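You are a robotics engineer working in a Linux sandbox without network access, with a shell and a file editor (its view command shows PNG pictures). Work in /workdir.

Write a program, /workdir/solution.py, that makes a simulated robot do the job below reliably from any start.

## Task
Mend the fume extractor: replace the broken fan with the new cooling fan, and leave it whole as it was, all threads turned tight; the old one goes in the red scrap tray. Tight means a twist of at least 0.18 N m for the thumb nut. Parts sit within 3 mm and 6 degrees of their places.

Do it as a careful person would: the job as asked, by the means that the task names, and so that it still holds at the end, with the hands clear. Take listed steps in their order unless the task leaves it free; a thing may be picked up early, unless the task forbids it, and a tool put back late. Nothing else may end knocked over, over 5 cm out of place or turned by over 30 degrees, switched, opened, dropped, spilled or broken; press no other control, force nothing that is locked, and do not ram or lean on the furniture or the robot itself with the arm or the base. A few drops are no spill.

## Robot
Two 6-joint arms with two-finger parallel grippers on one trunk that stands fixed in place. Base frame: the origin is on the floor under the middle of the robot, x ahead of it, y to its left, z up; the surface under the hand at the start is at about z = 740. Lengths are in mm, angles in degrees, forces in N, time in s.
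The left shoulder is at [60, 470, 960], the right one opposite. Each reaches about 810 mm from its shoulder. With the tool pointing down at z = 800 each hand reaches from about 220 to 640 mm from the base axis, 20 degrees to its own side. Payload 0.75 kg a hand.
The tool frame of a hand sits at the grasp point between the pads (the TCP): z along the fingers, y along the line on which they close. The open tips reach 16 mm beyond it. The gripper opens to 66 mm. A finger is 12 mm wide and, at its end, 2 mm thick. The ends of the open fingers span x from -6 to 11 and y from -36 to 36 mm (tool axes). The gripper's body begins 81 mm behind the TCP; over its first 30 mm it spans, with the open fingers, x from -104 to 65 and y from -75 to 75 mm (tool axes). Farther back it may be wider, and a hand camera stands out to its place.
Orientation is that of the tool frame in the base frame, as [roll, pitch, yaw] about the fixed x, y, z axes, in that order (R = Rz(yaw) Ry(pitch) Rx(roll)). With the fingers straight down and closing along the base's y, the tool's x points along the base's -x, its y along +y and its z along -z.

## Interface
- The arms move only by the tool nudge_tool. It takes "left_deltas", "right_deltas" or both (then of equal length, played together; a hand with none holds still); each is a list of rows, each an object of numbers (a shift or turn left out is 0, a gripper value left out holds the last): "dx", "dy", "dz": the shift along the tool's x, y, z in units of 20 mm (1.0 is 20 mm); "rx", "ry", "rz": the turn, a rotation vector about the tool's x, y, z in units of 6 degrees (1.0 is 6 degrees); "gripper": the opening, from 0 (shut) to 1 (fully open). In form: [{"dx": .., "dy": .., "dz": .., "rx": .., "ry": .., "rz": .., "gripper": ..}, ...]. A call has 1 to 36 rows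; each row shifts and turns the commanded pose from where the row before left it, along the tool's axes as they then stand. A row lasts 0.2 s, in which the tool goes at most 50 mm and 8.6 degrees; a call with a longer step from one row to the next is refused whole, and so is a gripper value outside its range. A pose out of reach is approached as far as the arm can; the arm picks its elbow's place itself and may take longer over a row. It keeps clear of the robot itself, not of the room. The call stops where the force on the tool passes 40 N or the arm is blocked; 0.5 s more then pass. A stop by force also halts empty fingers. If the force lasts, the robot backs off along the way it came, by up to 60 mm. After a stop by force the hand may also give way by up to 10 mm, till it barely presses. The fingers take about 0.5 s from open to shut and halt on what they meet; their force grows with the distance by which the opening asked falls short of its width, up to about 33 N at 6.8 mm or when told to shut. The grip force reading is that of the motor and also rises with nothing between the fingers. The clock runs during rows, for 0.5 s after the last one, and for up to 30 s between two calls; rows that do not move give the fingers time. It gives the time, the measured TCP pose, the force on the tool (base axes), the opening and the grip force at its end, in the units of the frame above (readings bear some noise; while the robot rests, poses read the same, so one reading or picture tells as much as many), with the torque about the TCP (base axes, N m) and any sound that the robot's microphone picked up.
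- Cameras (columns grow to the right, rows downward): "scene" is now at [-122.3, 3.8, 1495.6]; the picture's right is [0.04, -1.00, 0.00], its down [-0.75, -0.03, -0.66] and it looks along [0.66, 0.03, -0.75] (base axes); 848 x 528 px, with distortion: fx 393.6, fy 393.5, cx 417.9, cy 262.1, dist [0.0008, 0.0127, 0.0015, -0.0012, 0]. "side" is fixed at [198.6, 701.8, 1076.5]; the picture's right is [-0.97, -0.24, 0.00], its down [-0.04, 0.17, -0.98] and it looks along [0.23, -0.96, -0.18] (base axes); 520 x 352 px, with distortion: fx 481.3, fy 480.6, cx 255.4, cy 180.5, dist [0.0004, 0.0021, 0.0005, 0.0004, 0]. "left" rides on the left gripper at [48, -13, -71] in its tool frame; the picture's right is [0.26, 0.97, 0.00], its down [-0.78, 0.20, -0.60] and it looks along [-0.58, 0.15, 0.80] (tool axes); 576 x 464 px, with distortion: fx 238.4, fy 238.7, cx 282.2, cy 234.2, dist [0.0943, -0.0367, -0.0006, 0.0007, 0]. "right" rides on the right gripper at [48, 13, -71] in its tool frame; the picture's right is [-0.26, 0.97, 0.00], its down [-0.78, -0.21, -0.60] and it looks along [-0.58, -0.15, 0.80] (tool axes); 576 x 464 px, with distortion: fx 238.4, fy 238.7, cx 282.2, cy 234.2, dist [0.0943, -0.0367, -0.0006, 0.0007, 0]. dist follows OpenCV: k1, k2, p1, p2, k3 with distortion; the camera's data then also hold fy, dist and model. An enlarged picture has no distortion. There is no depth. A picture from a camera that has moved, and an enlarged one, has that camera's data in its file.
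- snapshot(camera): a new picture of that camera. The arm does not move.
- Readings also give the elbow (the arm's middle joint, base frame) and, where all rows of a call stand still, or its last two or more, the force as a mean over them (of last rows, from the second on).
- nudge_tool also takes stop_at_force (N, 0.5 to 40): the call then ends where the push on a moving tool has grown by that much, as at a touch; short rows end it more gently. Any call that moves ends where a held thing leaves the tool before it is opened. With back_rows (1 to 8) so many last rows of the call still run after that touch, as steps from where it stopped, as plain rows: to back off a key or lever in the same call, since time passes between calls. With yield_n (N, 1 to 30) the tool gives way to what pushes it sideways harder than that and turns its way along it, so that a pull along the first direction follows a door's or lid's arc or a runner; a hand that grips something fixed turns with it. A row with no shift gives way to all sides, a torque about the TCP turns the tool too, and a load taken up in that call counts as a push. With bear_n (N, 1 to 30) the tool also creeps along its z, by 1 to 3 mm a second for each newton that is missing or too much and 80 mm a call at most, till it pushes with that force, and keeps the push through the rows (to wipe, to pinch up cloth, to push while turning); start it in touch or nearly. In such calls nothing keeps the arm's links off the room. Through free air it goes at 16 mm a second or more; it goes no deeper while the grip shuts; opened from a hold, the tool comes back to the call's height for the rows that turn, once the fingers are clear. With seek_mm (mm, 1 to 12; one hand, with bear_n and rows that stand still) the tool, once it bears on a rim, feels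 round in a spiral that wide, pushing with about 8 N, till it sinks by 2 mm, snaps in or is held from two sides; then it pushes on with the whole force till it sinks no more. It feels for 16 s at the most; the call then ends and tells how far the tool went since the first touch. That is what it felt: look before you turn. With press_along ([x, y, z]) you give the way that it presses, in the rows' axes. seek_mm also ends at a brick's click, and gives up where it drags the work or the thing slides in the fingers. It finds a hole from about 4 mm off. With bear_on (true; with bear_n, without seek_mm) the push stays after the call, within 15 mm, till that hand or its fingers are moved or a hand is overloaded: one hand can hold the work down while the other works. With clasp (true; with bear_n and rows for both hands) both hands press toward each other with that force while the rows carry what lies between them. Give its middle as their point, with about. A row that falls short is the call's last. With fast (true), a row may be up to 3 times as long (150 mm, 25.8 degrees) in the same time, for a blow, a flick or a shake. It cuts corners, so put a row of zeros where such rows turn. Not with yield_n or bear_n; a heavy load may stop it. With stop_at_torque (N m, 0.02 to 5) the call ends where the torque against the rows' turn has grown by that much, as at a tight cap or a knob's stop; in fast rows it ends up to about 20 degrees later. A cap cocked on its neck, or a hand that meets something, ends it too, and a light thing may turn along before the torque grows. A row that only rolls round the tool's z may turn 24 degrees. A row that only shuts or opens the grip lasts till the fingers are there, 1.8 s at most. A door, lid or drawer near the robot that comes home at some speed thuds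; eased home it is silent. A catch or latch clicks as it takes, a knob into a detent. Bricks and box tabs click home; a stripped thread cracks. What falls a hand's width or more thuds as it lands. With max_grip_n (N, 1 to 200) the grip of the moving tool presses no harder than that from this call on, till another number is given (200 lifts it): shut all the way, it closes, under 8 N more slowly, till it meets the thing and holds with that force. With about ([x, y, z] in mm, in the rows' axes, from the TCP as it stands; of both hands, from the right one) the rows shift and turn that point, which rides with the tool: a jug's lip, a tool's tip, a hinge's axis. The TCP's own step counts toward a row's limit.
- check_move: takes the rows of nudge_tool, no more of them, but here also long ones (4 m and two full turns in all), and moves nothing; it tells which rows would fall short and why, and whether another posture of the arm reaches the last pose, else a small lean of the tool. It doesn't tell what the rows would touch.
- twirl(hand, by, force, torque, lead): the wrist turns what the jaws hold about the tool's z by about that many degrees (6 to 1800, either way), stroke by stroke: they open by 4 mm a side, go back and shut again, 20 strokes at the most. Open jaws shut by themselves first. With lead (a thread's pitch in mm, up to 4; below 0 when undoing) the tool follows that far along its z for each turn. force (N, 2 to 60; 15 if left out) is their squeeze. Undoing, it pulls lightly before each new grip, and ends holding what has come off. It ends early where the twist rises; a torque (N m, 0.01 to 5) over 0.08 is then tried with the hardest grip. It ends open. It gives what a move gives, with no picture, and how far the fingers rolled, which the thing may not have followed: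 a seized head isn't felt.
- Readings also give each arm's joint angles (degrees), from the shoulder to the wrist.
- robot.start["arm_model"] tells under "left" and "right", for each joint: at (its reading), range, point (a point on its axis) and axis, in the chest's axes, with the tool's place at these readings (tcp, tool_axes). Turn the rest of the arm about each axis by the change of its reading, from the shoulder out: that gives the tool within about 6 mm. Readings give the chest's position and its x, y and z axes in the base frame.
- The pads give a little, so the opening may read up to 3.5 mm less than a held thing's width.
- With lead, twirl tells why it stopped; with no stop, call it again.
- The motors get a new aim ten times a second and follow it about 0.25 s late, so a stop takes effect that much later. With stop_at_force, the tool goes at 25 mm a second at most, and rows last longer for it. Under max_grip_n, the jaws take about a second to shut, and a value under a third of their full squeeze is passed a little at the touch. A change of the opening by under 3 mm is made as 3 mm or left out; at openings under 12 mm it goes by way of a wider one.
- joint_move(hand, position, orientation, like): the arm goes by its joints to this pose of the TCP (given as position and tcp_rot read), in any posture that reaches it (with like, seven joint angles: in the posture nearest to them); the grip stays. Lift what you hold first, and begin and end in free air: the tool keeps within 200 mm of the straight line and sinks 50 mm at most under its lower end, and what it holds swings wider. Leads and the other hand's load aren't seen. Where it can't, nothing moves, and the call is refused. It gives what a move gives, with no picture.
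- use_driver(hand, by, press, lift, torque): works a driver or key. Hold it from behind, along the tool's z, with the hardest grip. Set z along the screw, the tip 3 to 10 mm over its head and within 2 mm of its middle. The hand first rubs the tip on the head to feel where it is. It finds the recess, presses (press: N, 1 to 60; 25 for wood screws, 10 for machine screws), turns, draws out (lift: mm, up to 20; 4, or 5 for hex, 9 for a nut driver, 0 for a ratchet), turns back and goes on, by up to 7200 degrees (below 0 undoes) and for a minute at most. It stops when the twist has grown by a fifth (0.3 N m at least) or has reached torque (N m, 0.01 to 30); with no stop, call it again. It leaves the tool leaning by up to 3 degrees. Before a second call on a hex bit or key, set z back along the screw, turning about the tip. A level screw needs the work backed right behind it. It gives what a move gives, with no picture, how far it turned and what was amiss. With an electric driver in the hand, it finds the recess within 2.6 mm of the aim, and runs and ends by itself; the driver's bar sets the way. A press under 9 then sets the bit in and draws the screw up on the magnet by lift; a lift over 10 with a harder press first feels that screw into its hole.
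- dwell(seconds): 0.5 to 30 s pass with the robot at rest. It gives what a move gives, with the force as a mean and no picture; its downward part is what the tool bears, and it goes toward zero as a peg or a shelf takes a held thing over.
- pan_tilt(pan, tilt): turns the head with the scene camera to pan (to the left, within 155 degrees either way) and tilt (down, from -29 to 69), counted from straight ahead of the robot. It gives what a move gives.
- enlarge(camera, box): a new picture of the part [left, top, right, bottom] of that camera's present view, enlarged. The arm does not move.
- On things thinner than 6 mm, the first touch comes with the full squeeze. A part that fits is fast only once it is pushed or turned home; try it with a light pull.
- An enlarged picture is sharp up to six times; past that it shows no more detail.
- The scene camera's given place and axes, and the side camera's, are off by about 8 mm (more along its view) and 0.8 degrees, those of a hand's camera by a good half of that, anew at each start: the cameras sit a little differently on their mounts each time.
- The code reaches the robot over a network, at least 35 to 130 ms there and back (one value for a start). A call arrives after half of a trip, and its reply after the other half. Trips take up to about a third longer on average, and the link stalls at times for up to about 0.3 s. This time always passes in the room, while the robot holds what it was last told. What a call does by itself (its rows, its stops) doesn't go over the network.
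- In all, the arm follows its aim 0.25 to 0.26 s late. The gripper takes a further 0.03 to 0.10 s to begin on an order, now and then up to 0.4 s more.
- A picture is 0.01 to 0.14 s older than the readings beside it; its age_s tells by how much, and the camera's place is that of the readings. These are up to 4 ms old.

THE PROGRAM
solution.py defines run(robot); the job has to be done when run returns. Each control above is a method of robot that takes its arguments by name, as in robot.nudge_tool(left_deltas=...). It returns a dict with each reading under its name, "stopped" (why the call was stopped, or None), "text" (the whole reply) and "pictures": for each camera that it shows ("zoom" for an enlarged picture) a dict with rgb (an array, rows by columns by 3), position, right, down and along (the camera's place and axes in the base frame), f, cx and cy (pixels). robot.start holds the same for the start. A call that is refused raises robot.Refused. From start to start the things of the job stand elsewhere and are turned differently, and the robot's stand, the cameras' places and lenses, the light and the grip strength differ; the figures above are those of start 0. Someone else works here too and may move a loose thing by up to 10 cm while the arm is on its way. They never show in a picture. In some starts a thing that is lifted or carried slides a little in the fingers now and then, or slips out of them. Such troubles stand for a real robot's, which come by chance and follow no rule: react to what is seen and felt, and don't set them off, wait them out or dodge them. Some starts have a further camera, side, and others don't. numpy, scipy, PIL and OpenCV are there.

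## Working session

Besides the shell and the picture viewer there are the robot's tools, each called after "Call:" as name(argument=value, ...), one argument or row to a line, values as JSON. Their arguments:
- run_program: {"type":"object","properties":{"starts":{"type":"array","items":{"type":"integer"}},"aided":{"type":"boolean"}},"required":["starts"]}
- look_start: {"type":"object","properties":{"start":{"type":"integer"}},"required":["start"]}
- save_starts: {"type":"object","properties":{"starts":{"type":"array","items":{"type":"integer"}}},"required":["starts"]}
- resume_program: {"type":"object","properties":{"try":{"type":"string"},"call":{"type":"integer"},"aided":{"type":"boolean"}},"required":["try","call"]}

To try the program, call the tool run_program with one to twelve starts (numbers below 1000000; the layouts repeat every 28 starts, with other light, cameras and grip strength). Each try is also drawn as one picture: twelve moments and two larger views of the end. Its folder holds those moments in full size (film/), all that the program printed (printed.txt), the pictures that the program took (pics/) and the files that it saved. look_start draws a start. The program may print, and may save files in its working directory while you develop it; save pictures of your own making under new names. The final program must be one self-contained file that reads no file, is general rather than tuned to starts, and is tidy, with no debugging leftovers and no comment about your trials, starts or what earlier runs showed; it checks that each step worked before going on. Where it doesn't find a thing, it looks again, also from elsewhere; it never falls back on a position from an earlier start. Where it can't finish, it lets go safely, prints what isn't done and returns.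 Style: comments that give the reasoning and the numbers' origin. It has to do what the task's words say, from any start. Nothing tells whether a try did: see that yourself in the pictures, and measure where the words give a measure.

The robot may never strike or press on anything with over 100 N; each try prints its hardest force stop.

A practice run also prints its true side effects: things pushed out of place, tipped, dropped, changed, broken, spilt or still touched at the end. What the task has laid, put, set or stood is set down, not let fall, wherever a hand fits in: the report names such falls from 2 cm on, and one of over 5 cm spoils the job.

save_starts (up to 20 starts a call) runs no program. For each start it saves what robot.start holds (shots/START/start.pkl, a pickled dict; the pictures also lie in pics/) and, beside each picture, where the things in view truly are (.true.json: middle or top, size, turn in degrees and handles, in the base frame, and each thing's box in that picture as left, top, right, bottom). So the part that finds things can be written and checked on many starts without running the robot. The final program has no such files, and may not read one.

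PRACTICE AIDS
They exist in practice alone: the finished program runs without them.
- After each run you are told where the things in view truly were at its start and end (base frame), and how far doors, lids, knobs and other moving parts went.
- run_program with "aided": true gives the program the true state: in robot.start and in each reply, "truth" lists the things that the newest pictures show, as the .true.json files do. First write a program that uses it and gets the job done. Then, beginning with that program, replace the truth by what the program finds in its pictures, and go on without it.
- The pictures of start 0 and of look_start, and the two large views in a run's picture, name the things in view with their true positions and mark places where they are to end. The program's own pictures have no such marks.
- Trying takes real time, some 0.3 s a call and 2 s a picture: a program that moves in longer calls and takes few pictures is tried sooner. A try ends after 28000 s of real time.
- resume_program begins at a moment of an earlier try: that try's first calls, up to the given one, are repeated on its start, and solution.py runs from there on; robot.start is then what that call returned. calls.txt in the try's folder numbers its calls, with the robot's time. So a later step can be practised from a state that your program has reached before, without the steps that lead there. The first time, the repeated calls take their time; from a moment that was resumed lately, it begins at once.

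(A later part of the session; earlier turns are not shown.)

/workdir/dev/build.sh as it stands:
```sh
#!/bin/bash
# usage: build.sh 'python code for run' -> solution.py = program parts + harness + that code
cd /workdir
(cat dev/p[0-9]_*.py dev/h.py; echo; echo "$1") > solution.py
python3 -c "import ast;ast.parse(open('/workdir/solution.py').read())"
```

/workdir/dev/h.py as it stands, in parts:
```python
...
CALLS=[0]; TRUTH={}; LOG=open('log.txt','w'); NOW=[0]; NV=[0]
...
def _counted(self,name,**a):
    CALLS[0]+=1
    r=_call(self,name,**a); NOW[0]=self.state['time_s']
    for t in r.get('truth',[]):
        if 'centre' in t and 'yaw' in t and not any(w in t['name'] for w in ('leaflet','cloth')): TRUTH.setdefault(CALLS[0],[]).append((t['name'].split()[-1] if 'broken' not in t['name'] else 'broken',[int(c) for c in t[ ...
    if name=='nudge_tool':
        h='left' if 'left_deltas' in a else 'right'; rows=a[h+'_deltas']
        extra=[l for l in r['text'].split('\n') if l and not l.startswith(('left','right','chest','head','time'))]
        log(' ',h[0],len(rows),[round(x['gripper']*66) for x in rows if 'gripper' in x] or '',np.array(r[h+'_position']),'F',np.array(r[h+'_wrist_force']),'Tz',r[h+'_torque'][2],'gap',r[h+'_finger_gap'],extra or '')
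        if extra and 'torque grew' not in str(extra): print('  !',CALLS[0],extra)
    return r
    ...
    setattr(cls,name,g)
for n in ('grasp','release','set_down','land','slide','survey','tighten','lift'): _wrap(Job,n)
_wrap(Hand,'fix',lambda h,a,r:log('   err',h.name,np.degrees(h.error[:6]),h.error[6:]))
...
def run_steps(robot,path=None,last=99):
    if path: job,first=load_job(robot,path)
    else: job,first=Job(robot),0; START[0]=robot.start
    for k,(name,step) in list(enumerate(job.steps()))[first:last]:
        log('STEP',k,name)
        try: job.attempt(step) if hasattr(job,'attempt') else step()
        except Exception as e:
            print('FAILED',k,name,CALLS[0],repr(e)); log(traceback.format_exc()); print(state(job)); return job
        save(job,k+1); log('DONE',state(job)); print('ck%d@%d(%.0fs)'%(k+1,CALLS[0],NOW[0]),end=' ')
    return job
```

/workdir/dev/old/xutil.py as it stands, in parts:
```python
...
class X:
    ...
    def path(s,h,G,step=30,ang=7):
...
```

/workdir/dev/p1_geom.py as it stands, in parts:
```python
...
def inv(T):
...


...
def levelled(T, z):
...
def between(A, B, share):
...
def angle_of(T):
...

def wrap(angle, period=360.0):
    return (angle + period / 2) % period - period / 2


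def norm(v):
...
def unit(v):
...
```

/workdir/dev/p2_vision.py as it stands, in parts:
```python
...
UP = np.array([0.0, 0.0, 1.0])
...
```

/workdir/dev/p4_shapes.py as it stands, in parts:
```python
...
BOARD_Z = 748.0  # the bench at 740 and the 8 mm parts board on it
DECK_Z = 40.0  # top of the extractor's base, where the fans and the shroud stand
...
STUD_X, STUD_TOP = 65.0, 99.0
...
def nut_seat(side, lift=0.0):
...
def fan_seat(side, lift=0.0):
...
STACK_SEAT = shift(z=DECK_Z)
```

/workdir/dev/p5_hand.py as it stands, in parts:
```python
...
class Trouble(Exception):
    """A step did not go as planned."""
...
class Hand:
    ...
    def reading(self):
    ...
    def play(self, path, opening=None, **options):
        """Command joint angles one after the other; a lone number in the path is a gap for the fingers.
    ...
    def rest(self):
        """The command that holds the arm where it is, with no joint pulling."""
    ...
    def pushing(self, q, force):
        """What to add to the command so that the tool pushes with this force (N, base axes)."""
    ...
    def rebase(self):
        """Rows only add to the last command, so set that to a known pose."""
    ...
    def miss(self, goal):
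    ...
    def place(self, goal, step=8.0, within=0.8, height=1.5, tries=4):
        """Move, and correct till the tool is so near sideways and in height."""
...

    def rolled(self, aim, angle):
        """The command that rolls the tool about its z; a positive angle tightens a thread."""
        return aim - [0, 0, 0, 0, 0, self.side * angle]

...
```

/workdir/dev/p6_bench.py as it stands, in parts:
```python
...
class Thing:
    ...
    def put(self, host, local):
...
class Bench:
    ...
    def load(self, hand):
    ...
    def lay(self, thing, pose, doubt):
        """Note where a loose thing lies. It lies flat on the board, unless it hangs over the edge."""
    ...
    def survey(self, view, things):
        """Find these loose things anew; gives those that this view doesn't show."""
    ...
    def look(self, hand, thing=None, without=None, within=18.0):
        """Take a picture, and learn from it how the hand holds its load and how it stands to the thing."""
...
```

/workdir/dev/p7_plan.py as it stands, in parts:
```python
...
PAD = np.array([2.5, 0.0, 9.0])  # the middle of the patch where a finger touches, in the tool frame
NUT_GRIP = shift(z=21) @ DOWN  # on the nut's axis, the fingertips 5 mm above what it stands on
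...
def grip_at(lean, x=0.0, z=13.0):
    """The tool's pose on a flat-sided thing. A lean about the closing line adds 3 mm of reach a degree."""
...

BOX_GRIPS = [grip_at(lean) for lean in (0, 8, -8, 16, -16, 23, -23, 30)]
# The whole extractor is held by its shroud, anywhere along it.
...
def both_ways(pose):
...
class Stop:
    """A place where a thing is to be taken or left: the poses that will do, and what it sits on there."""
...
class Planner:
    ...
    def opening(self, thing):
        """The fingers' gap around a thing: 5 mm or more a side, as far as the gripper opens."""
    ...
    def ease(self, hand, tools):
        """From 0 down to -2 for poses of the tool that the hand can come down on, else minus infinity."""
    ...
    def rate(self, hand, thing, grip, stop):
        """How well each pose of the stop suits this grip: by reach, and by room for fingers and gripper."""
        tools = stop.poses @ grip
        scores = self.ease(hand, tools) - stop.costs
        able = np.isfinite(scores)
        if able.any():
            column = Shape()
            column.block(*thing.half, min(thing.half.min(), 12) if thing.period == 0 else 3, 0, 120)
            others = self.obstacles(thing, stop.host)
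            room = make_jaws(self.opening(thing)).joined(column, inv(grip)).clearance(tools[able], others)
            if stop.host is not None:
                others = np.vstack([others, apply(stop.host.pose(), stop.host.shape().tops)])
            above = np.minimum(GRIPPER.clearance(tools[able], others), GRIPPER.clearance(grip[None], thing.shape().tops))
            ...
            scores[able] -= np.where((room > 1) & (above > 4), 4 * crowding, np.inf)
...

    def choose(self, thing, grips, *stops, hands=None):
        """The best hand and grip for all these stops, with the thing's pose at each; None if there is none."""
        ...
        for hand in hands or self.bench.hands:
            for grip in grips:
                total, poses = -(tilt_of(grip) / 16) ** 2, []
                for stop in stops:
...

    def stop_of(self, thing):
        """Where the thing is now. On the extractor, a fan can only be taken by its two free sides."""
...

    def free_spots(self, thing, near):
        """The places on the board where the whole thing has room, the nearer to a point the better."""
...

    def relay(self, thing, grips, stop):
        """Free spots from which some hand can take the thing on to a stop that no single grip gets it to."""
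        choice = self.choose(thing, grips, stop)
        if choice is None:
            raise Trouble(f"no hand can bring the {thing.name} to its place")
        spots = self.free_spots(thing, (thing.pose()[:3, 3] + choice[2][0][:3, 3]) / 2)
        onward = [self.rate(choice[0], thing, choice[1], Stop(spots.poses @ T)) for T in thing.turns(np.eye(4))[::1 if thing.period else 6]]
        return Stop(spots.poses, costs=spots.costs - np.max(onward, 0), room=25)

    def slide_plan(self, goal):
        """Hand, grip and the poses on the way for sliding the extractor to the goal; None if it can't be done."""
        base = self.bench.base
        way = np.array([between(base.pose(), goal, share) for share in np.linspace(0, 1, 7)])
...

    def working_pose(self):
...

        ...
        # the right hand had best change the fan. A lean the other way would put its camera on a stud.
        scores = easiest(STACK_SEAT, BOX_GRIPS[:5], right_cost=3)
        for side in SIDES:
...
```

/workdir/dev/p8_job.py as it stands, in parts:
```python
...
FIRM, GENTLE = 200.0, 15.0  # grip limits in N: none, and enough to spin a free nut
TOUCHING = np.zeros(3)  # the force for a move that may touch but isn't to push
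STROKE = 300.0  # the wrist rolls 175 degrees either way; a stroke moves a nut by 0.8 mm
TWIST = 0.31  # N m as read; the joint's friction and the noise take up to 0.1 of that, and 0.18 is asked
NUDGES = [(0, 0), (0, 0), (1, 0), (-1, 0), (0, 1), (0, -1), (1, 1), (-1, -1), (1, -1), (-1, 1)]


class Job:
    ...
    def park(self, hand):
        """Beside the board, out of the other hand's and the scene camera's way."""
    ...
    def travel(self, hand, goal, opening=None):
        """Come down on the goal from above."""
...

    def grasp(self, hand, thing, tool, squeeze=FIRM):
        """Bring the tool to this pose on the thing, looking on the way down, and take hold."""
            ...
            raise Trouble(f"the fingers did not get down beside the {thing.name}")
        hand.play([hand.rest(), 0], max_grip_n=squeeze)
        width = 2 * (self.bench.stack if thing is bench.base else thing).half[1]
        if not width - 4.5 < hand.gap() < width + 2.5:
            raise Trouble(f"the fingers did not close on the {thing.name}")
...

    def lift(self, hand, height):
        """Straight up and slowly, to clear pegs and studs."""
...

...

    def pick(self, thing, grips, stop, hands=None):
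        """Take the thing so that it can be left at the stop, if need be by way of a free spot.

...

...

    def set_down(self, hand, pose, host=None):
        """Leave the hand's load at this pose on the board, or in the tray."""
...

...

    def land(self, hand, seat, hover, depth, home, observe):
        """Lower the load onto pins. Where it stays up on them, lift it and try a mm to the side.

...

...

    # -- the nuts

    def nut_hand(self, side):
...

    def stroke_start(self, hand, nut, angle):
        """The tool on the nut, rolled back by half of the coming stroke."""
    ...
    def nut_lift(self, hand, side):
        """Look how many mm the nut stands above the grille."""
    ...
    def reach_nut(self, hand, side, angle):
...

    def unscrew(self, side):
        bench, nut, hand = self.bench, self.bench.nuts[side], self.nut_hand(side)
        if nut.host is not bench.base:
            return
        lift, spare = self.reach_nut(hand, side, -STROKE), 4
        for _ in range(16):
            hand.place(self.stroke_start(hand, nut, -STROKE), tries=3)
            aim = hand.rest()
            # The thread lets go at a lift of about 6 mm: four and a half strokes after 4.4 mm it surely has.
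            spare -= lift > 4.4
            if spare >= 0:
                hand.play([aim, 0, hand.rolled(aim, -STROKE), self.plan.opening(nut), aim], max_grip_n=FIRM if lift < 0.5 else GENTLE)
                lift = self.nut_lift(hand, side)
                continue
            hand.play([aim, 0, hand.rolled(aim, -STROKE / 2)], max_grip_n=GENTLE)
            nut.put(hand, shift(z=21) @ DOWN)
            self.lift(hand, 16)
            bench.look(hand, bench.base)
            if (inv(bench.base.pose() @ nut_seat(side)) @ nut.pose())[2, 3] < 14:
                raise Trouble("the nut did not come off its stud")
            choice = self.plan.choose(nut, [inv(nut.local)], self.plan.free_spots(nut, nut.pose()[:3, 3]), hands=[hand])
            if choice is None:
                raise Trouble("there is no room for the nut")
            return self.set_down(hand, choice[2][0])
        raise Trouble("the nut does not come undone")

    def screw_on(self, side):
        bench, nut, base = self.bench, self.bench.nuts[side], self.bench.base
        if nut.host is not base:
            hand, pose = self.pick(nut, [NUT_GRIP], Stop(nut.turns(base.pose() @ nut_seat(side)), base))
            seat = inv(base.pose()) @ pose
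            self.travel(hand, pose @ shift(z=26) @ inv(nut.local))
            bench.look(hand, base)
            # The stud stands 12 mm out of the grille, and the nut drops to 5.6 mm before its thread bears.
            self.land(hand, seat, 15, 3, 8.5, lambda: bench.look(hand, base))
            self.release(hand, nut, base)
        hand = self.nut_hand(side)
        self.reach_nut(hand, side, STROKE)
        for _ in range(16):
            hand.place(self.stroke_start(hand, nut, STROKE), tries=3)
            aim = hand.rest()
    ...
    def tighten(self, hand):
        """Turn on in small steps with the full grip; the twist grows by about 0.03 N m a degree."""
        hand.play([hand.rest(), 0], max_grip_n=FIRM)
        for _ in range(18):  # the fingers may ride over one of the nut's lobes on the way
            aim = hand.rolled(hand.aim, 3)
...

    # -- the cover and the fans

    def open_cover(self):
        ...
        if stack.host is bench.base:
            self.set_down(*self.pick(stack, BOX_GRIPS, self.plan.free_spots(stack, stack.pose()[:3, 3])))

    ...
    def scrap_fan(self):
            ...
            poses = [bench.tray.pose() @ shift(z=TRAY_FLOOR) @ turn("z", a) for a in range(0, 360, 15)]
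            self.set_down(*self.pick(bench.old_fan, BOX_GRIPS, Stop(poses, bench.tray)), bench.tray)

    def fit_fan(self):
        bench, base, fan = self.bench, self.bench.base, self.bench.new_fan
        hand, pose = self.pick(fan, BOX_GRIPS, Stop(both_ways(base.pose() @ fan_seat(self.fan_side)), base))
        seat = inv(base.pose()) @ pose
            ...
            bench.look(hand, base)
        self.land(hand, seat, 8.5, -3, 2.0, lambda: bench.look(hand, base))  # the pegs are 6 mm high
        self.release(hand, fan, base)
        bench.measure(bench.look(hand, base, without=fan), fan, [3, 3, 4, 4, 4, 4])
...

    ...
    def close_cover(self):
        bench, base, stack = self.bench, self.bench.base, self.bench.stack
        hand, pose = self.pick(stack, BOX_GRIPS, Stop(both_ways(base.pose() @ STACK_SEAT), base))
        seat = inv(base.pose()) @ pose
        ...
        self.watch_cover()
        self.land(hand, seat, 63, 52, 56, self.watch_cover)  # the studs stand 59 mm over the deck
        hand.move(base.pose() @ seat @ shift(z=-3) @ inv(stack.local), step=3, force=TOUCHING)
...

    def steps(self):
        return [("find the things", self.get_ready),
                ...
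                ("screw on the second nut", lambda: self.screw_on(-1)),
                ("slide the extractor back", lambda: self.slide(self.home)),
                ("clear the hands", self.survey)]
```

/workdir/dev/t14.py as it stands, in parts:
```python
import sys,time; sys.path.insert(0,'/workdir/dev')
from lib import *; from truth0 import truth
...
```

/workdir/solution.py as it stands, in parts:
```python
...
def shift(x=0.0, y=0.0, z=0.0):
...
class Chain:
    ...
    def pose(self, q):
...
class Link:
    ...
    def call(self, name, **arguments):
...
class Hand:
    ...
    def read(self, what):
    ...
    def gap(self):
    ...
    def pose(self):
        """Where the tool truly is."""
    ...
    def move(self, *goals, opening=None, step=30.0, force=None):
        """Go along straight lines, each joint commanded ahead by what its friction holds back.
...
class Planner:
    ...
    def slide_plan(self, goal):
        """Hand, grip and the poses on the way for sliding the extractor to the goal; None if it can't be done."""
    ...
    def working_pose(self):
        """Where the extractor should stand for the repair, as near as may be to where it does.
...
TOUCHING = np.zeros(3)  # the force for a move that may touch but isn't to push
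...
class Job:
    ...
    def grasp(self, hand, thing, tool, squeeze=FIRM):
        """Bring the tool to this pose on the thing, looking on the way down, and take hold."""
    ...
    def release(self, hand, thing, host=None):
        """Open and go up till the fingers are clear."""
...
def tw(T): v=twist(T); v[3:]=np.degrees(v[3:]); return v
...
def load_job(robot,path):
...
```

```bash
cd /workdir; grep -l twirl dev/old/* runs/*/solution.py 2>/dev/null | head; grep -h -i "twirl" runs/*/printed.txt | cut -c1-250 | head -8; dev/build.sh "$(cat <<'E'
def run(robot):
    job,k=load_job(robot,'028_start12/ck1.pk'); b=job.bench; base=b.base
    goal=job.plan.working_pose(); hand,grip=job.plan.slide_plan(goal); print(hand.name,tw(grip))
    job.grasp(hand,base,base.pose()@grip)
    P=hand.pose()
    def rd(tag):
        r=b.link.call('dwell',seconds=1); print(tag,np.array(hand.read('position')),np.array(hand.read('wrist_force')),hand.read('torque'),hand.gap())
    rd('grip')
    for h in (4,8,12,16,20,24,20,16,12,8,4,0):
        hand.move(shift(z=h)@P,step=3,force=TOUCHING); rd(h)
    job.release(hand,base); P=hand.pose()
    for h in (6,12,6,0):
        hand.move(shift(z=h)@P,step=3,force=TOUCHING); rd(('e',h))
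E
)"
```

```text
dev/old/e3.py
runs/009_start20/solution.py
twirl 51.1 [423.7, 69.2, 851.9] [178.3, -0.1, -132.7] F [0.85, -0.75, 0.22] T [0.14, 0.05, 0.01] gap 36.0 0.2 None ['fingers rolled: -90.0', 'strokes: 2']
twirl 119.5 [423.5, 70.0, 851.9] [179.0, 2.2, -53.1] F [-0.66, 0.49, 0.33] T [-0.02, 0.06, 0.03] gap 66.0 0.1 None ['fingers rolled: -241.0', 'strokes: 3']
twirl 202.2 [422.4, 74.7, 850.7] [178.2, 3.7, -52.5] F [-6.23, 6.62, -0.1] T [0.05, -0.1, 0.09] gap 28.4 13.5 the grip shut on nothing ['fingers rolled: -340.0', 'strokes: 3', 'stopped: the grip shut on nothing']
twirl 204.5 [422.2, 74.6, 850.7] [177.9, 3.7, -52.4] F [-4.78, 4.63, 0.49] T [0.07, -0.12, 0.12] gap 27.6 15.8 the jaws are shut, and hold nothing ['fingers rolled: 0.0', 'strokes: 0', 'stopped: the jaws are shut, and hold nothing']
twirl 206.0 [422.0, 74.6, 850.8] [178.0, 3.8, -52.4] F [-4.7, 3.7, 1.9] T [0.12, 0.02, 0.1] gap 27.2 16.6 the jaws are shut, and hold nothing ['fingers rolled: 0.0', 'strokes: 0', 'stopped: the jaws are shut, and hold nothing']
```

Call:
resume_program(
  try="028_start12",
  call=18,
  aided=true,
)

```text
start 12: the program ran to its end; ended at 93 s after 41 calls; force stops 0; side effects: none; picture: runs/030_start12/film.png
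truly, at the start (base frame, mm): fume extractor base middle [451.0, 63.0, 797.0], turned -97.0 degrees; cooling fan middle [489.0, -198.0, 758.0], turned 47.0 degrees; fan shroud middle [451.0, 63.0, 800.0], turned -97.0 degrees; carbon filter middle [451.0, 63.0, 818.0], turned -97.0 degrees; intake grille middle [451.0, 63.0, 830.0], turned -97.0 degrees; thumb nut middle [459.0, 127.0, 842.0], turned -97.0 degrees; thumb nut middle [443.0, -2.0, 842.0], turned -97.0 degrees; red scrap tray top [505.0, -300.0, 752.0], turned -89.0 degrees; red scrap tray middle [505.0, -300.0, 763.0], turned -89.0 degrees; grey parts board middle [440.0, -56.0, 744.0], turned -89.0 degrees; fume extractor leaflet middle [715.0, -40.0, 873.0], turned -90.0 degrees; orange cloth middle [654.0, 427.0, 766.0], its own corners [[540.0, 469.0, 741.0], [680.0, 443.0, 741.0], [796.0, 349.0, 741.0], [598.0, 468.0, 800.0]], 19% lying open
truly, at the end (base frame, mm): fume extractor base middle [450.0, 69.0, 797.0], turned -97.0 degrees; cooling fan middle [489.0, -199.0, 758.0], turned 47.0 degrees; fan shroud middle [450.0, 69.0, 800.0], turned -97.0 degrees; carbon filter middle [450.0, 69.0, 818.0], turned -97.0 degrees; intake grille middle [450.0, 69.0, 830.0], turned -97.0 degrees; thumb nut middle [458.0, 133.0, 842.0], turned -97.0 degrees; thumb nut middle [442.0, 4.0, 842.0], turned -97.0 degrees; red scrap tray top [506.0, -300.0, 752.0], turned -89.0 degrees; grey parts board middle [440.0, -57.0, 744.0], turned -89.0 degrees; fume extractor leaflet middle [715.0, -40.0, 873.0], turned -90.0 degrees; red scrap tray middle [506.0, -300.0, 763.0], turned -89.0 degrees; orange cloth middle [654.0, 427.0, 766.0], its own corners [[540.0, 469.0, 741.0], [680.0, 443.0, 741.0],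 [796.0, 349.0, 741.0], [598.0, 468.0, 800.0]], 19% lying open
left [  22.5   -0.    62.  -180.     0.     0. ]
grip [453.1  80.8 808.7] [ 5.9 -6.  -0.3] [0.26, 0.51, -0.01] 56.9
4 [452.   82.6 811. ] [ -1.9   2.5 -12.4] [0.13, -0.11, 0.03] 56.9
8 [452.   82.7 810.7] [  5.2  -6.1 -10.7] [0.03, -0.16, 0.01] 56.9
12 [450.6  84.  813.1] [  2.2  -2.9 -13.7] [0.29, -0.01, 0.02] 56.9
16 [451.3  83.3 814.2] [  2.5  -3.  -13. ] [0.29, 0.02, 0.01] 56.9
20 [449.6  84.4 817.2] [  0.    0.7 -14.3] [0.13, -0.14, 0.01] 56.9
24 [451.3  83.6 817.9] [  8.2 -10.1 -13.9] [0.39, -0.02, 0.0] 56.9
20 [450.   84.8 815.5] [  9.4  -8.8 -12.9] [0.18, -0.12, 0.0] 56.9
16 [451.5  83.7 817. ] [  0.3   0.1 -13.9] [0.13, -0.11, 0.03] 56.9
12 [452.9  82.4 819.3] [ -2.9   4.2 -11. ] [0.31, -0.09, -0.03] 56.9
8 [452.8  85.8 811.9] [-2.2  3.8 -3.4] [-0.3, -0.09, -0.02] 56.9
4 [453.3  86.6 809.3] [-5.8  7.7  4.7] [0.27, -0.05, -0.06] 56.9
0 [453.4  86.4 809.2] [-9.8 11.5  9.3] [0.27, -0.04, -0.02] 56.9
('e', 6) [455.3  84.4 888.7] [ 1.2 -1.1 -3.4] [-0.04, -0.09, 0.0] 66.0
('e', 12) [454.6  85.3 893.2] [ 7.7 -6.4 -1.1] [-0.09, -0.09, 0.01] 66.0
('e', 6) [454.6  86.4 883.3] [ 0.4 -1.   1.3] [0.09, 0.14, 0.01] 66.0
('e', 0) [453.5  85.8 875.5] [-4.1  3.4  0.1] [-0.03, -0.11, -0.01] 66.0
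```

```bash
cd /workdir; cat > dev/ed.py <<'E'
def sub(f,a,b):
    f='/workdir/dev/'+f; s=open(f).read(); assert s.count(a)==1,(f,s.count(a),a); open(f,'w').write(s.replace(a,b))
def cut(f,a,b,new):
    f='/workdir/dev/'+f; s=open(f).read(); i=s.index(a); j=s.index(b,i) if b else len(s); open(f,'w').write(s[:i]+new+s[j:])
E
python3 - <<'E'
import sys; sys.path.insert(0,'/workdir/dev')
from ed import *
P='p7_plan.py'; J='p8_job.py'; H='p5_hand.py'; B='p6_bench.py'
sub(P,"BOX_GRIPS = [grip_at(lean) for lean in (0, 8, -8, 16, -16, 23, -23, 30)]","GRIPS = [grip_at(lean) for lean in (0, 8, -8, 16, -16, 23, -23, 30)]")
sub(P,"BOX_GRIPS[:5]","GRIPS[:5]")
sub(P,"""        scores = self.ease(hand, tools) - stop.costs
        able""","""        scores = self.ease(hand, tools) - stop.costs
        if stop.host is self.bench.base and thing.period:  # there, only the sides along the extractor are free
            scores[np.abs(tools[:, :3, 1] @ stop.host.pose()[:3, 1]) < 0.9] = -np.inf
        able""")
sub(P,"""            for grip in grips:
                total, poses =""","""            for grip in grips:
                total, poses =""")
cut(P,"    def stop_of(","    def free_spots",'''    def fetch(self, thing, grips, stop):
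        """The same for taking the thing where it is now, from any of its like sides, to the stop."""
        here = Stop([thing.pose()], thing.host)
        return self.choose(thing, [turned @ grip for grip in grips for turned in thing.turns(np.eye(4))], here, stop)

''')
cut(P,"    def relay(","    def slide_plan",'''    def relay(self, thing, grips, stop):
        """Free spots from which some hand can take the thing on to a stop that no single grip gets it to."""
        choice = self.choose(thing, [turned @ grip for grip in grips for turned in thing.turns(np.eye(4))], stop)
        if choice is None:
            raise Trouble(f"no hand can bring the {thing.name} to its place")
        hand, grip, (goal,) = choice
        spots = self.free_spots(thing, (thing.pose()[:3, 3] + goal[:3, 3]) / 2)
        turns = thing.turns(np.eye(4))[::1 if thing.period else 6] if len(stop.poses) > 1 else [np.eye(4)]
        onward = np.max([self.rate(hand, thing, turned @ grip, spots) for turned in turns], 0)
        return Stop(spots.poses, costs=-onward, room=25)

''')
cut(J,"    def pick(self","    def set_down(",'''    def pick(self, thing, stop, grips=GRIPS):
        """Take the thing so that it can be left at the stop, if need be by way of a free spot.

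        Gives the hand and the pose that was chosen at the stop."""
        choice = self.plan.fetch(thing, grips, stop)
        if choice is None:
            choice = self.plan.fetch(thing, GRIPS, self.plan.relay(thing, grips, stop))
            if choice is None:
                raise Trouble(f"no hand can take the {thing.name}")
            self.set_down(*self.take(thing, *choice))
            choice = self.plan.fetch(thing, grips, stop)
            if choice is None:
                raise Trouble(f"no hand can bring the {thing.name} to its place")
        return self.take(thing, *choice)

    def take(self, thing, hand, grip, poses):
        on_studs = thing is self.bench.stack and thing.host is self.bench.base
        self.grasp(hand, thing, poses[0] @ grip)
        self.lift(hand, 68 if on_studs else 16)
        self.bench.look(hand)
        return hand, poses[1]

    def put_aside(self, hand):
        """Set the hand's load down on the nearest free spot."""
        thing = self.bench.load(hand)
        choice = self.plan.choose(thing, [inv(thing.local)], self.plan.free_spots(thing, thing.pose()[:3, 3]), hands=[hand])
        if choice is None:
            raise Trouble(f"there is no room for the {thing.name}")
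        self.set_down(hand, choice[2][0])

''')
sub(J,"def grasp(self, hand, thing, tool, squeeze=FIRM):","def grasp(self, hand, thing, tool):")
sub(J,"hand.play([hand.rest(), 0], max_grip_n=squeeze)\n        width = 2 * (self.bench.stack if thing is bench.base else thing).half[1]\n        if not width - 4.5 < hand.gap() < width + 2.5:","hand.play([hand.rest(), 0], max_grip_n=FIRM)\n        if not self.holds(hand, thing):")
sub(J,"    def lift(self, hand, height):",'''    def holds(self, hand, thing):
        """The pads give a little, so the gap may read 3.5 mm less than the thing's width."""
        width = 2 * (self.bench.stack if thing is self.bench.base else thing).half[1]
        return width - 4 < hand.gap() < width + 2.5

    def lift(self, hand, height):''')
cut(J,"    def land(self","    # -- the nuts",'''    def land(self, hand, seat, top, observe):
        """Lower the load onto pins that it clears at `top` mm over its seat, till it is well on them.

        The holes leave half a mm of play, which is less than the arm can aim; so where the load stays
        up on the pins, it feels round for them."""
        base, thing = self.bench.base, self.bench.load(hand)

        def at(height):
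            return base.pose() @ shift(z=top + height) @ seat @ inv(thing.local)

        def height():
            observe()
            return (inv(base.pose() @ seat) @ thing.pose())[2, 3] - top
        for _ in range(6):
            for _ in range(2):
                hand.place(at(3), step=4, within=0.7, tries=3)
                observe()
                if norm(hand.miss(at(3))[:2]) < 0.8:
                    break
            hand.move(at(-4), step=2.5, force=TOUCHING)
            if height() < -1.5:
                return
            hand.seek()
            if height() < -1.5:
                return
            hand.move(shift(z=4) @ hand.pose(), step=3, force=TOUCHING)
        raise Trouble(f"the {thing.name} does not go on its pins")

    # -- sliding the extractor

    def slide(self, goal):
        """At 10 N it is too heavy to carry, so it is slid, with 6 N of its weight taken off its rubber feet."""
        bench, base = self.bench, self.bench.base
        choice = self.plan.slide_plan(goal)
        if choice is None:
            raise Trouble("the extractor can't be slid to its place")
        hand, grip = choice
        self.grasp(hand, base, base.pose() @ grip)
        for pull in (4, 6, 8, 10, 12, 14):  # the soft arm stops 2.5 mm short for each newton that is missing
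            start = levelled(base.pose(), BOARD_Z)
            if near(start, goal, 8, 6):
                break
            way = goal[:3, 3] - start[:3, 3]
            count = int(max(norm(way) / 5, angle_of(inv(start) @ goal) / 2.5)) + 1
            hand.move(*(between(start, goal, k / count) @ inv(base.local) for k in range(1, count + 1)),
                      force=min(pull, norm(way) / 1.5) * unit(way) + 6 * UP)
        self.release(hand, base)
        bench.look(hand, base, within=30)

    def make_room(self):
        """Bring the extractor within reach, and the new fan out of its way first if it has to be."""
        bench, fan = self.bench, self.bench.new_fan
        for _ in range(5):
            goal = self.plan.working_pose()
            if goal is None:
                self.set_down(*self.pick(fan, self.plan.free_spots(fan, (bench.tray.pose()[:3, 3] + fan.pose()[:3, 3]) / 2)))
            elif near(bench.base.pose(), goal, 10, 8):
                return
            else:
                self.slide(goal)
        raise Trouble("the extractor could not be brought within reach")

    def slide_home(self):
        for _ in range(4):
            if near(self.bench.base.pose(), self.home, 20, 12):  # 50 mm and 30 degrees would be out of place
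                return
            self.slide(self.home)
        raise Trouble("the extractor did not slide back")

''')
cut(J,"    def unscrew(self","    # -- the cover and the fans",'''    def unscrew(self, side):
        bench, nut, hand = self.bench, self.bench.nuts[side], self.nut_hand(side)
        if nut.host is not bench.base:
            return
        lift, spare = self.reach_nut(hand, side, -STROKE), 4
        for _ in range(20):
            hand.place(self.stroke_start(hand, nut, -STROKE), tries=2)
            aim = hand.rest()
            # The thread lets go at a lift of about 6 mm: four strokes after 4.4 mm it surely has.
            spare -= lift > 4.4
            if spare > 0:
                hand.play([aim, 0, hand.rolled(aim, -STROKE), self.plan.opening(nut), aim], max_grip_n=FIRM if lift < 0.5 else GENTLE)
                lift = self.nut_lift(hand, side)
                continue
            hand.play([aim, 0, hand.rolled(aim, -STROKE)], max_grip_n=GENTLE)
            seated = hand.pose()
            nut.put(hand, NUT_GRIP)
            hand.move(shift(z=8) @ seated, step=3, force=TOUCHING)  # too light a pull to lift the extractor
            bench.look(hand, bench.base)
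            if (inv(bench.base.pose() @ nut_seat(side)) @ nut.pose())[2, 3] > 10:
                self.lift(hand, 10)
                return self.put_aside(hand)
            hand.move(seated, step=3, force=TOUCHING)
            self.release(hand, nut, bench.base)
            lift, spare = self.reach_nut(hand, side, -STROKE), 3
        raise Trouble("the nut does not come undone")

    def screw_on(self, side):
        bench, nut, base = self.bench, self.bench.nuts[side], self.bench.base
        if nut.host is not base:
            hand, pose = self.pick(nut, Stop(nut.turns(base.pose() @ nut_seat(side)), base), [NUT_GRIP])
            seat = inv(base.pose()) @ pose
            self.travel(hand, pose @ shift(z=26) @ inv(nut.local))
            bench.look(hand, base)
            # The stud stands 12 mm out of the grille, and the nut drops to 5.6 mm before its thread bears.
            self.land(hand, seat, 12, lambda: bench.look(hand, base))
            hand.move(base.pose() @ seat @ shift(z=3) @ inv(nut.local), step=2.5, force=TOUCHING)
            self.release(hand, nut, base)
        hand, snug = self.nut_hand(side), False
        lift = self.reach_nut(hand, side, STROKE)
        for _ in range(20):
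            if snug and lift < 1.5:
                if self.tighten(hand, nut):
                    return hand.move(shift(z=30) @ hand.pose(), step=10)
                snug = False
            else:
                snug = self.spin_on(hand, nut, slowly=lift < 1.8)
            lift = self.nut_lift(hand, side)
        raise Trouble("the nut does not come tight")

    def spin_on(self, hand, nut, slowly):
        """One light stroke, which ends where the nut gets snug; a stop takes 0.25 s, hence slowly near the end."""
        hand.place(self.stroke_start(hand, nut, STROKE), tries=2)
        aim = hand.rest()
        pressed = aim + hand.pushing(aim, -3 * UP)
        rolls = [hand.rolled(pressed, angle) for angle in np.linspace(0, STROKE, 31 if slowly else 2)]
        snug = hand.play([aim, 0, *rolls], max_grip_n=GENTLE, stop_at_torque=0.1)
        back = hand.rest()
        hand.play([back, self.plan.opening(nut), np.r_[back[:5], aim[5] / 10 if snug else aim[5]]])
        return snug

    def tighten(self, hand, nut):
        """Turn on in small steps with the full grip; the twist grows by about 0.03 N m a degree.

        The nut is held in the middle of the pads, since under load it creeps toward their edge."""
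        hand.place(self.stroke_start(hand, nut, STROKE / 10) @ shift(-PAD[0]))
        hand.play([hand.rest(), 0], max_grip_n=FIRM)
        start, tight = hand.pose(), False
        for _ in range(15):  # the fingers may ride over one of the nut's lobes on the way
            if tight or not self.holds(hand, nut) or norm(hand.miss(start)) > 3.5:
                break
            hand.play([hand.rolled(hand.aim, 2.5)] * 2)
            tight = hand.read("torque")[2] > TWIST and self.holds(hand, nut)
        hand.play([hand.rest(), self.plan.opening(nut)])
        return tight

''')
sub(J,"self.pick(stack, BOX_GRIPS, self.plan.free_spots(stack, stack.pose()[:3, 3]))","self.pick(stack, self.plan.free_spots(stack, stack.pose()[:3, 3]))")
sub(J,"self.pick(bench.old_fan, BOX_GRIPS, Stop(poses, bench.tray))","self.pick(bench.old_fan, Stop(poses, bench.tray))")
sub(J,"self.pick(fan, BOX_GRIPS, Stop(both_ways(base.pose() @ fan_seat(self.fan_side)), base))","self.pick(fan, Stop(fan.turns(base.pose() @ fan_seat(self.fan_side)), base))")
sub(J,"        self.land(hand, seat, 8.5, -3, 2.0, lambda: bench.look(hand, base))  # the pegs are 6 mm high\n","        self.land(hand, seat, 6, lambda: bench.look(hand, base))  # the pegs are 6 mm high\n        hand.move(base.pose() @ seat @ shift(z=-3) @ inv(fan.local), step=2.5, force=TOUCHING)\n")
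sub(J,"self.pick(stack, BOX_GRIPS, Stop(both_ways(base.pose() @ STACK_SEAT), base))","self.pick(stack, Stop([base.pose() @ STACK_SEAT], base))")
sub(J,"self.land(hand, seat, 63, 52, 56, self.watch_cover)  # the studs stand 59 mm over the deck","self.land(hand, seat, STUD_TOP - DECK_Z, self.watch_cover)")
sub(J,"lambda: self.slide(self.home))","self.slide_home)")
sub(J,"NUDGES = [(0, 0), (0, 0), (1, 0), (-1, 0), (0, 1), (0, -1), (1, 1), (-1, -1), (1, -1), (-1, 1)]\n","")
sub(J,"    def steps(self):",'''    # -- the whole

    def let_go(self):
        """Put down what is still held, note what has slipped out, and take the hands out of the way."""
        bench = self.bench
        for hand in bench.hands:
            thing = bench.load(hand)
            if thing is bench.base:
                self.release(hand, thing)
            elif thing is not None and self.holds(hand, thing):
                self.put_aside(hand)
            else:
                if thing is not None:
                    bench.lay(thing, levelled(thing.pose(), BOARD_Z), 10)
                hand.play([hand.rest(), max(hand.gap(), 38 if thing is None else 66)])
            self.park(hand)

    def attempt(self, step):
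        """Do a step; after trouble, let go, see where things are now and try it again."""
        for left in range(TRIES)[::-1]:
            try:
                return step()
            except Trouble as trouble:
                if not left:
                    raise
                print(f"Trying again, since {trouble}.")
            self.let_go()
            if self.home is not None:
                self.survey()

    def steps(self):''')
sub(J,"STROKE = 300.0","TRIES = 5\nSTROKE = 300.0")
sub('p1_geom.py',"def wrap(angle",'''def near(A, B, distance, angle):
    return norm(A[:3, 3] - B[:3, 3]) < distance and angle_of(inv(A) @ B) < angle


def wrap(angle''')
sub(H,"    def rolled(self, aim, angle):",'''    def seek(self):
        """Press the load straight down and feel round in a small spiral till it sinks."""
        self.link.call("nudge_tool", **{f"{self.name}_deltas": [{"dz": 0.0}] * 4}, bear_n=6, seek_mm=3,
                       press_along=(-self.reading()[2, :3]).tolist())
        self.rebase()

    def rolled(self, aim, angle):''')
sub('h.py',"if extra and 'torque grew' not in str(extra): print('  !',CALLS[0],extra)","if extra and 'torque grew' not in str(extra) and 'first touch' not in str(extra): print('  !',CALLS[0],str(extra)[:160])")
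sub('h.py',"('grasp','release','set_down','land','slide','survey','tighten','lift')","('grasp','release','set_down','land','slide','survey','tighten','lift','let_go')")
sub('h.py',"print('ck%d@%d(%.0fs)'%(k+1,CALLS[0],NOW[0]),end=' ')","print('%d@%d'%(k+1,CALLS[0]),end=' ')")
sub('h.py',"'gap',r[h+'_finger_gap'],","'gap',r[h+'_finger_gap'],'q6 %.1f'%r[h+'_joint angles'][-1] if abs(r[h+'_torque'][2])>0.12 else '',")
E
dev/build.sh 'def run(robot): run_steps(robot)'; cat dev/t14.py | head -40
```

```text
import sys,time; sys.path.insert(0,'/workdir/dev')
from lib import *; from truth0 import truth
class R:
    Refused=KeyError
def setup(s):
    T=truth(s); R.start=pickle.load(open(f'shots/{s}/start.pkl','rb')); b=Bench(R)
    T.setdefault('red scrap tray',dict(centre=[675,-180,763],yaw=-45))
    P=lambda n:upright(T[n]['centre'][:2]+[748],T[n]['yaw'])
    b.board=P('grey parts board')
    for t,n in ((b.base,'fume extractor base'),(b.tray,'red scrap tray'),(b.new_fan,'cooling fan')): b.lay(t,P(n),1)
    return b,Planner(b)
def lean(g): return '%+d'%round(np.degrees(np.arcsin((g[:3,2]@g[:3,0]*0+ -g[2,0]))))
def c(ch): return 'NONE' if ch is None else ch[0].name[0]+lean(ch[1])
if __name__=='__main__':
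  for s in range(28):
    b,p=setup(s); t0=time.time(); X0=b.base.pose(); W=p.working_pose()
    if W is None: print(s,'NONE'); continue
    sp=p.slide_plan(W); t1=time.time()-t0
    out=[s,np.r_[X0[:2,3],yaw_of(X0)].round(),'->',np.r_[W[:2,3],yaw_of(W)].round(),'stay' if np.allclose(W,X0) else c(sp)+' x%d'%sp[1][0,3]]
    b.lay(b.base,W,1)
    for side,n in b.nuts.items():
        ch=p.choose(n,[NUT_GRIP],p.stop_of(n)); out.append(ch[0].name[0]+'%d'%ch[0].slack(raised(ch[2][0]@NUT_GRIP)))
        ch=p.choose(n,[NUT_GRIP],p.free_spots(n,n.pose()[:3,3]),hands=[ch[0]]); b.lay(n,ch[2][0],1)
    ch=p.choose(b.stack,BOX_GRIPS,p.stop_of(b.stack)); out.append('cover '+c(ch))
    ch=p.choose(b.stack,[ch[1]],p.free_spots(b.stack,W[:3,3]),hands=[ch[0]]); out.append(None if ch is None else np.r_[ch[2][0][:2,3],yaw_of(ch[2][0])].round())
    if ch: b.lay(b.stack,ch[2][0],1)
    for side in SIDES:
        b.old_fan.put(b.base,fan_seat(side))
        tray=Stop([b.tray.pose()@shift(z=4)@turn('z',a) for a in range(0,360,15)],b.tray)
        out.append(c(p.choose(b.old_fan,BOX_GRIPS,p.stop_of(b.old_fan),tray))+'/'+c(p.choose(b.new_fan,BOX_GRIPS,p.stop_of(b.new_fan),Stop(both_ways(W@fan_seat(side)),b.base))))
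    print(*out,'%.0fs %.0fs'%(t1,time.time()-t0))
```

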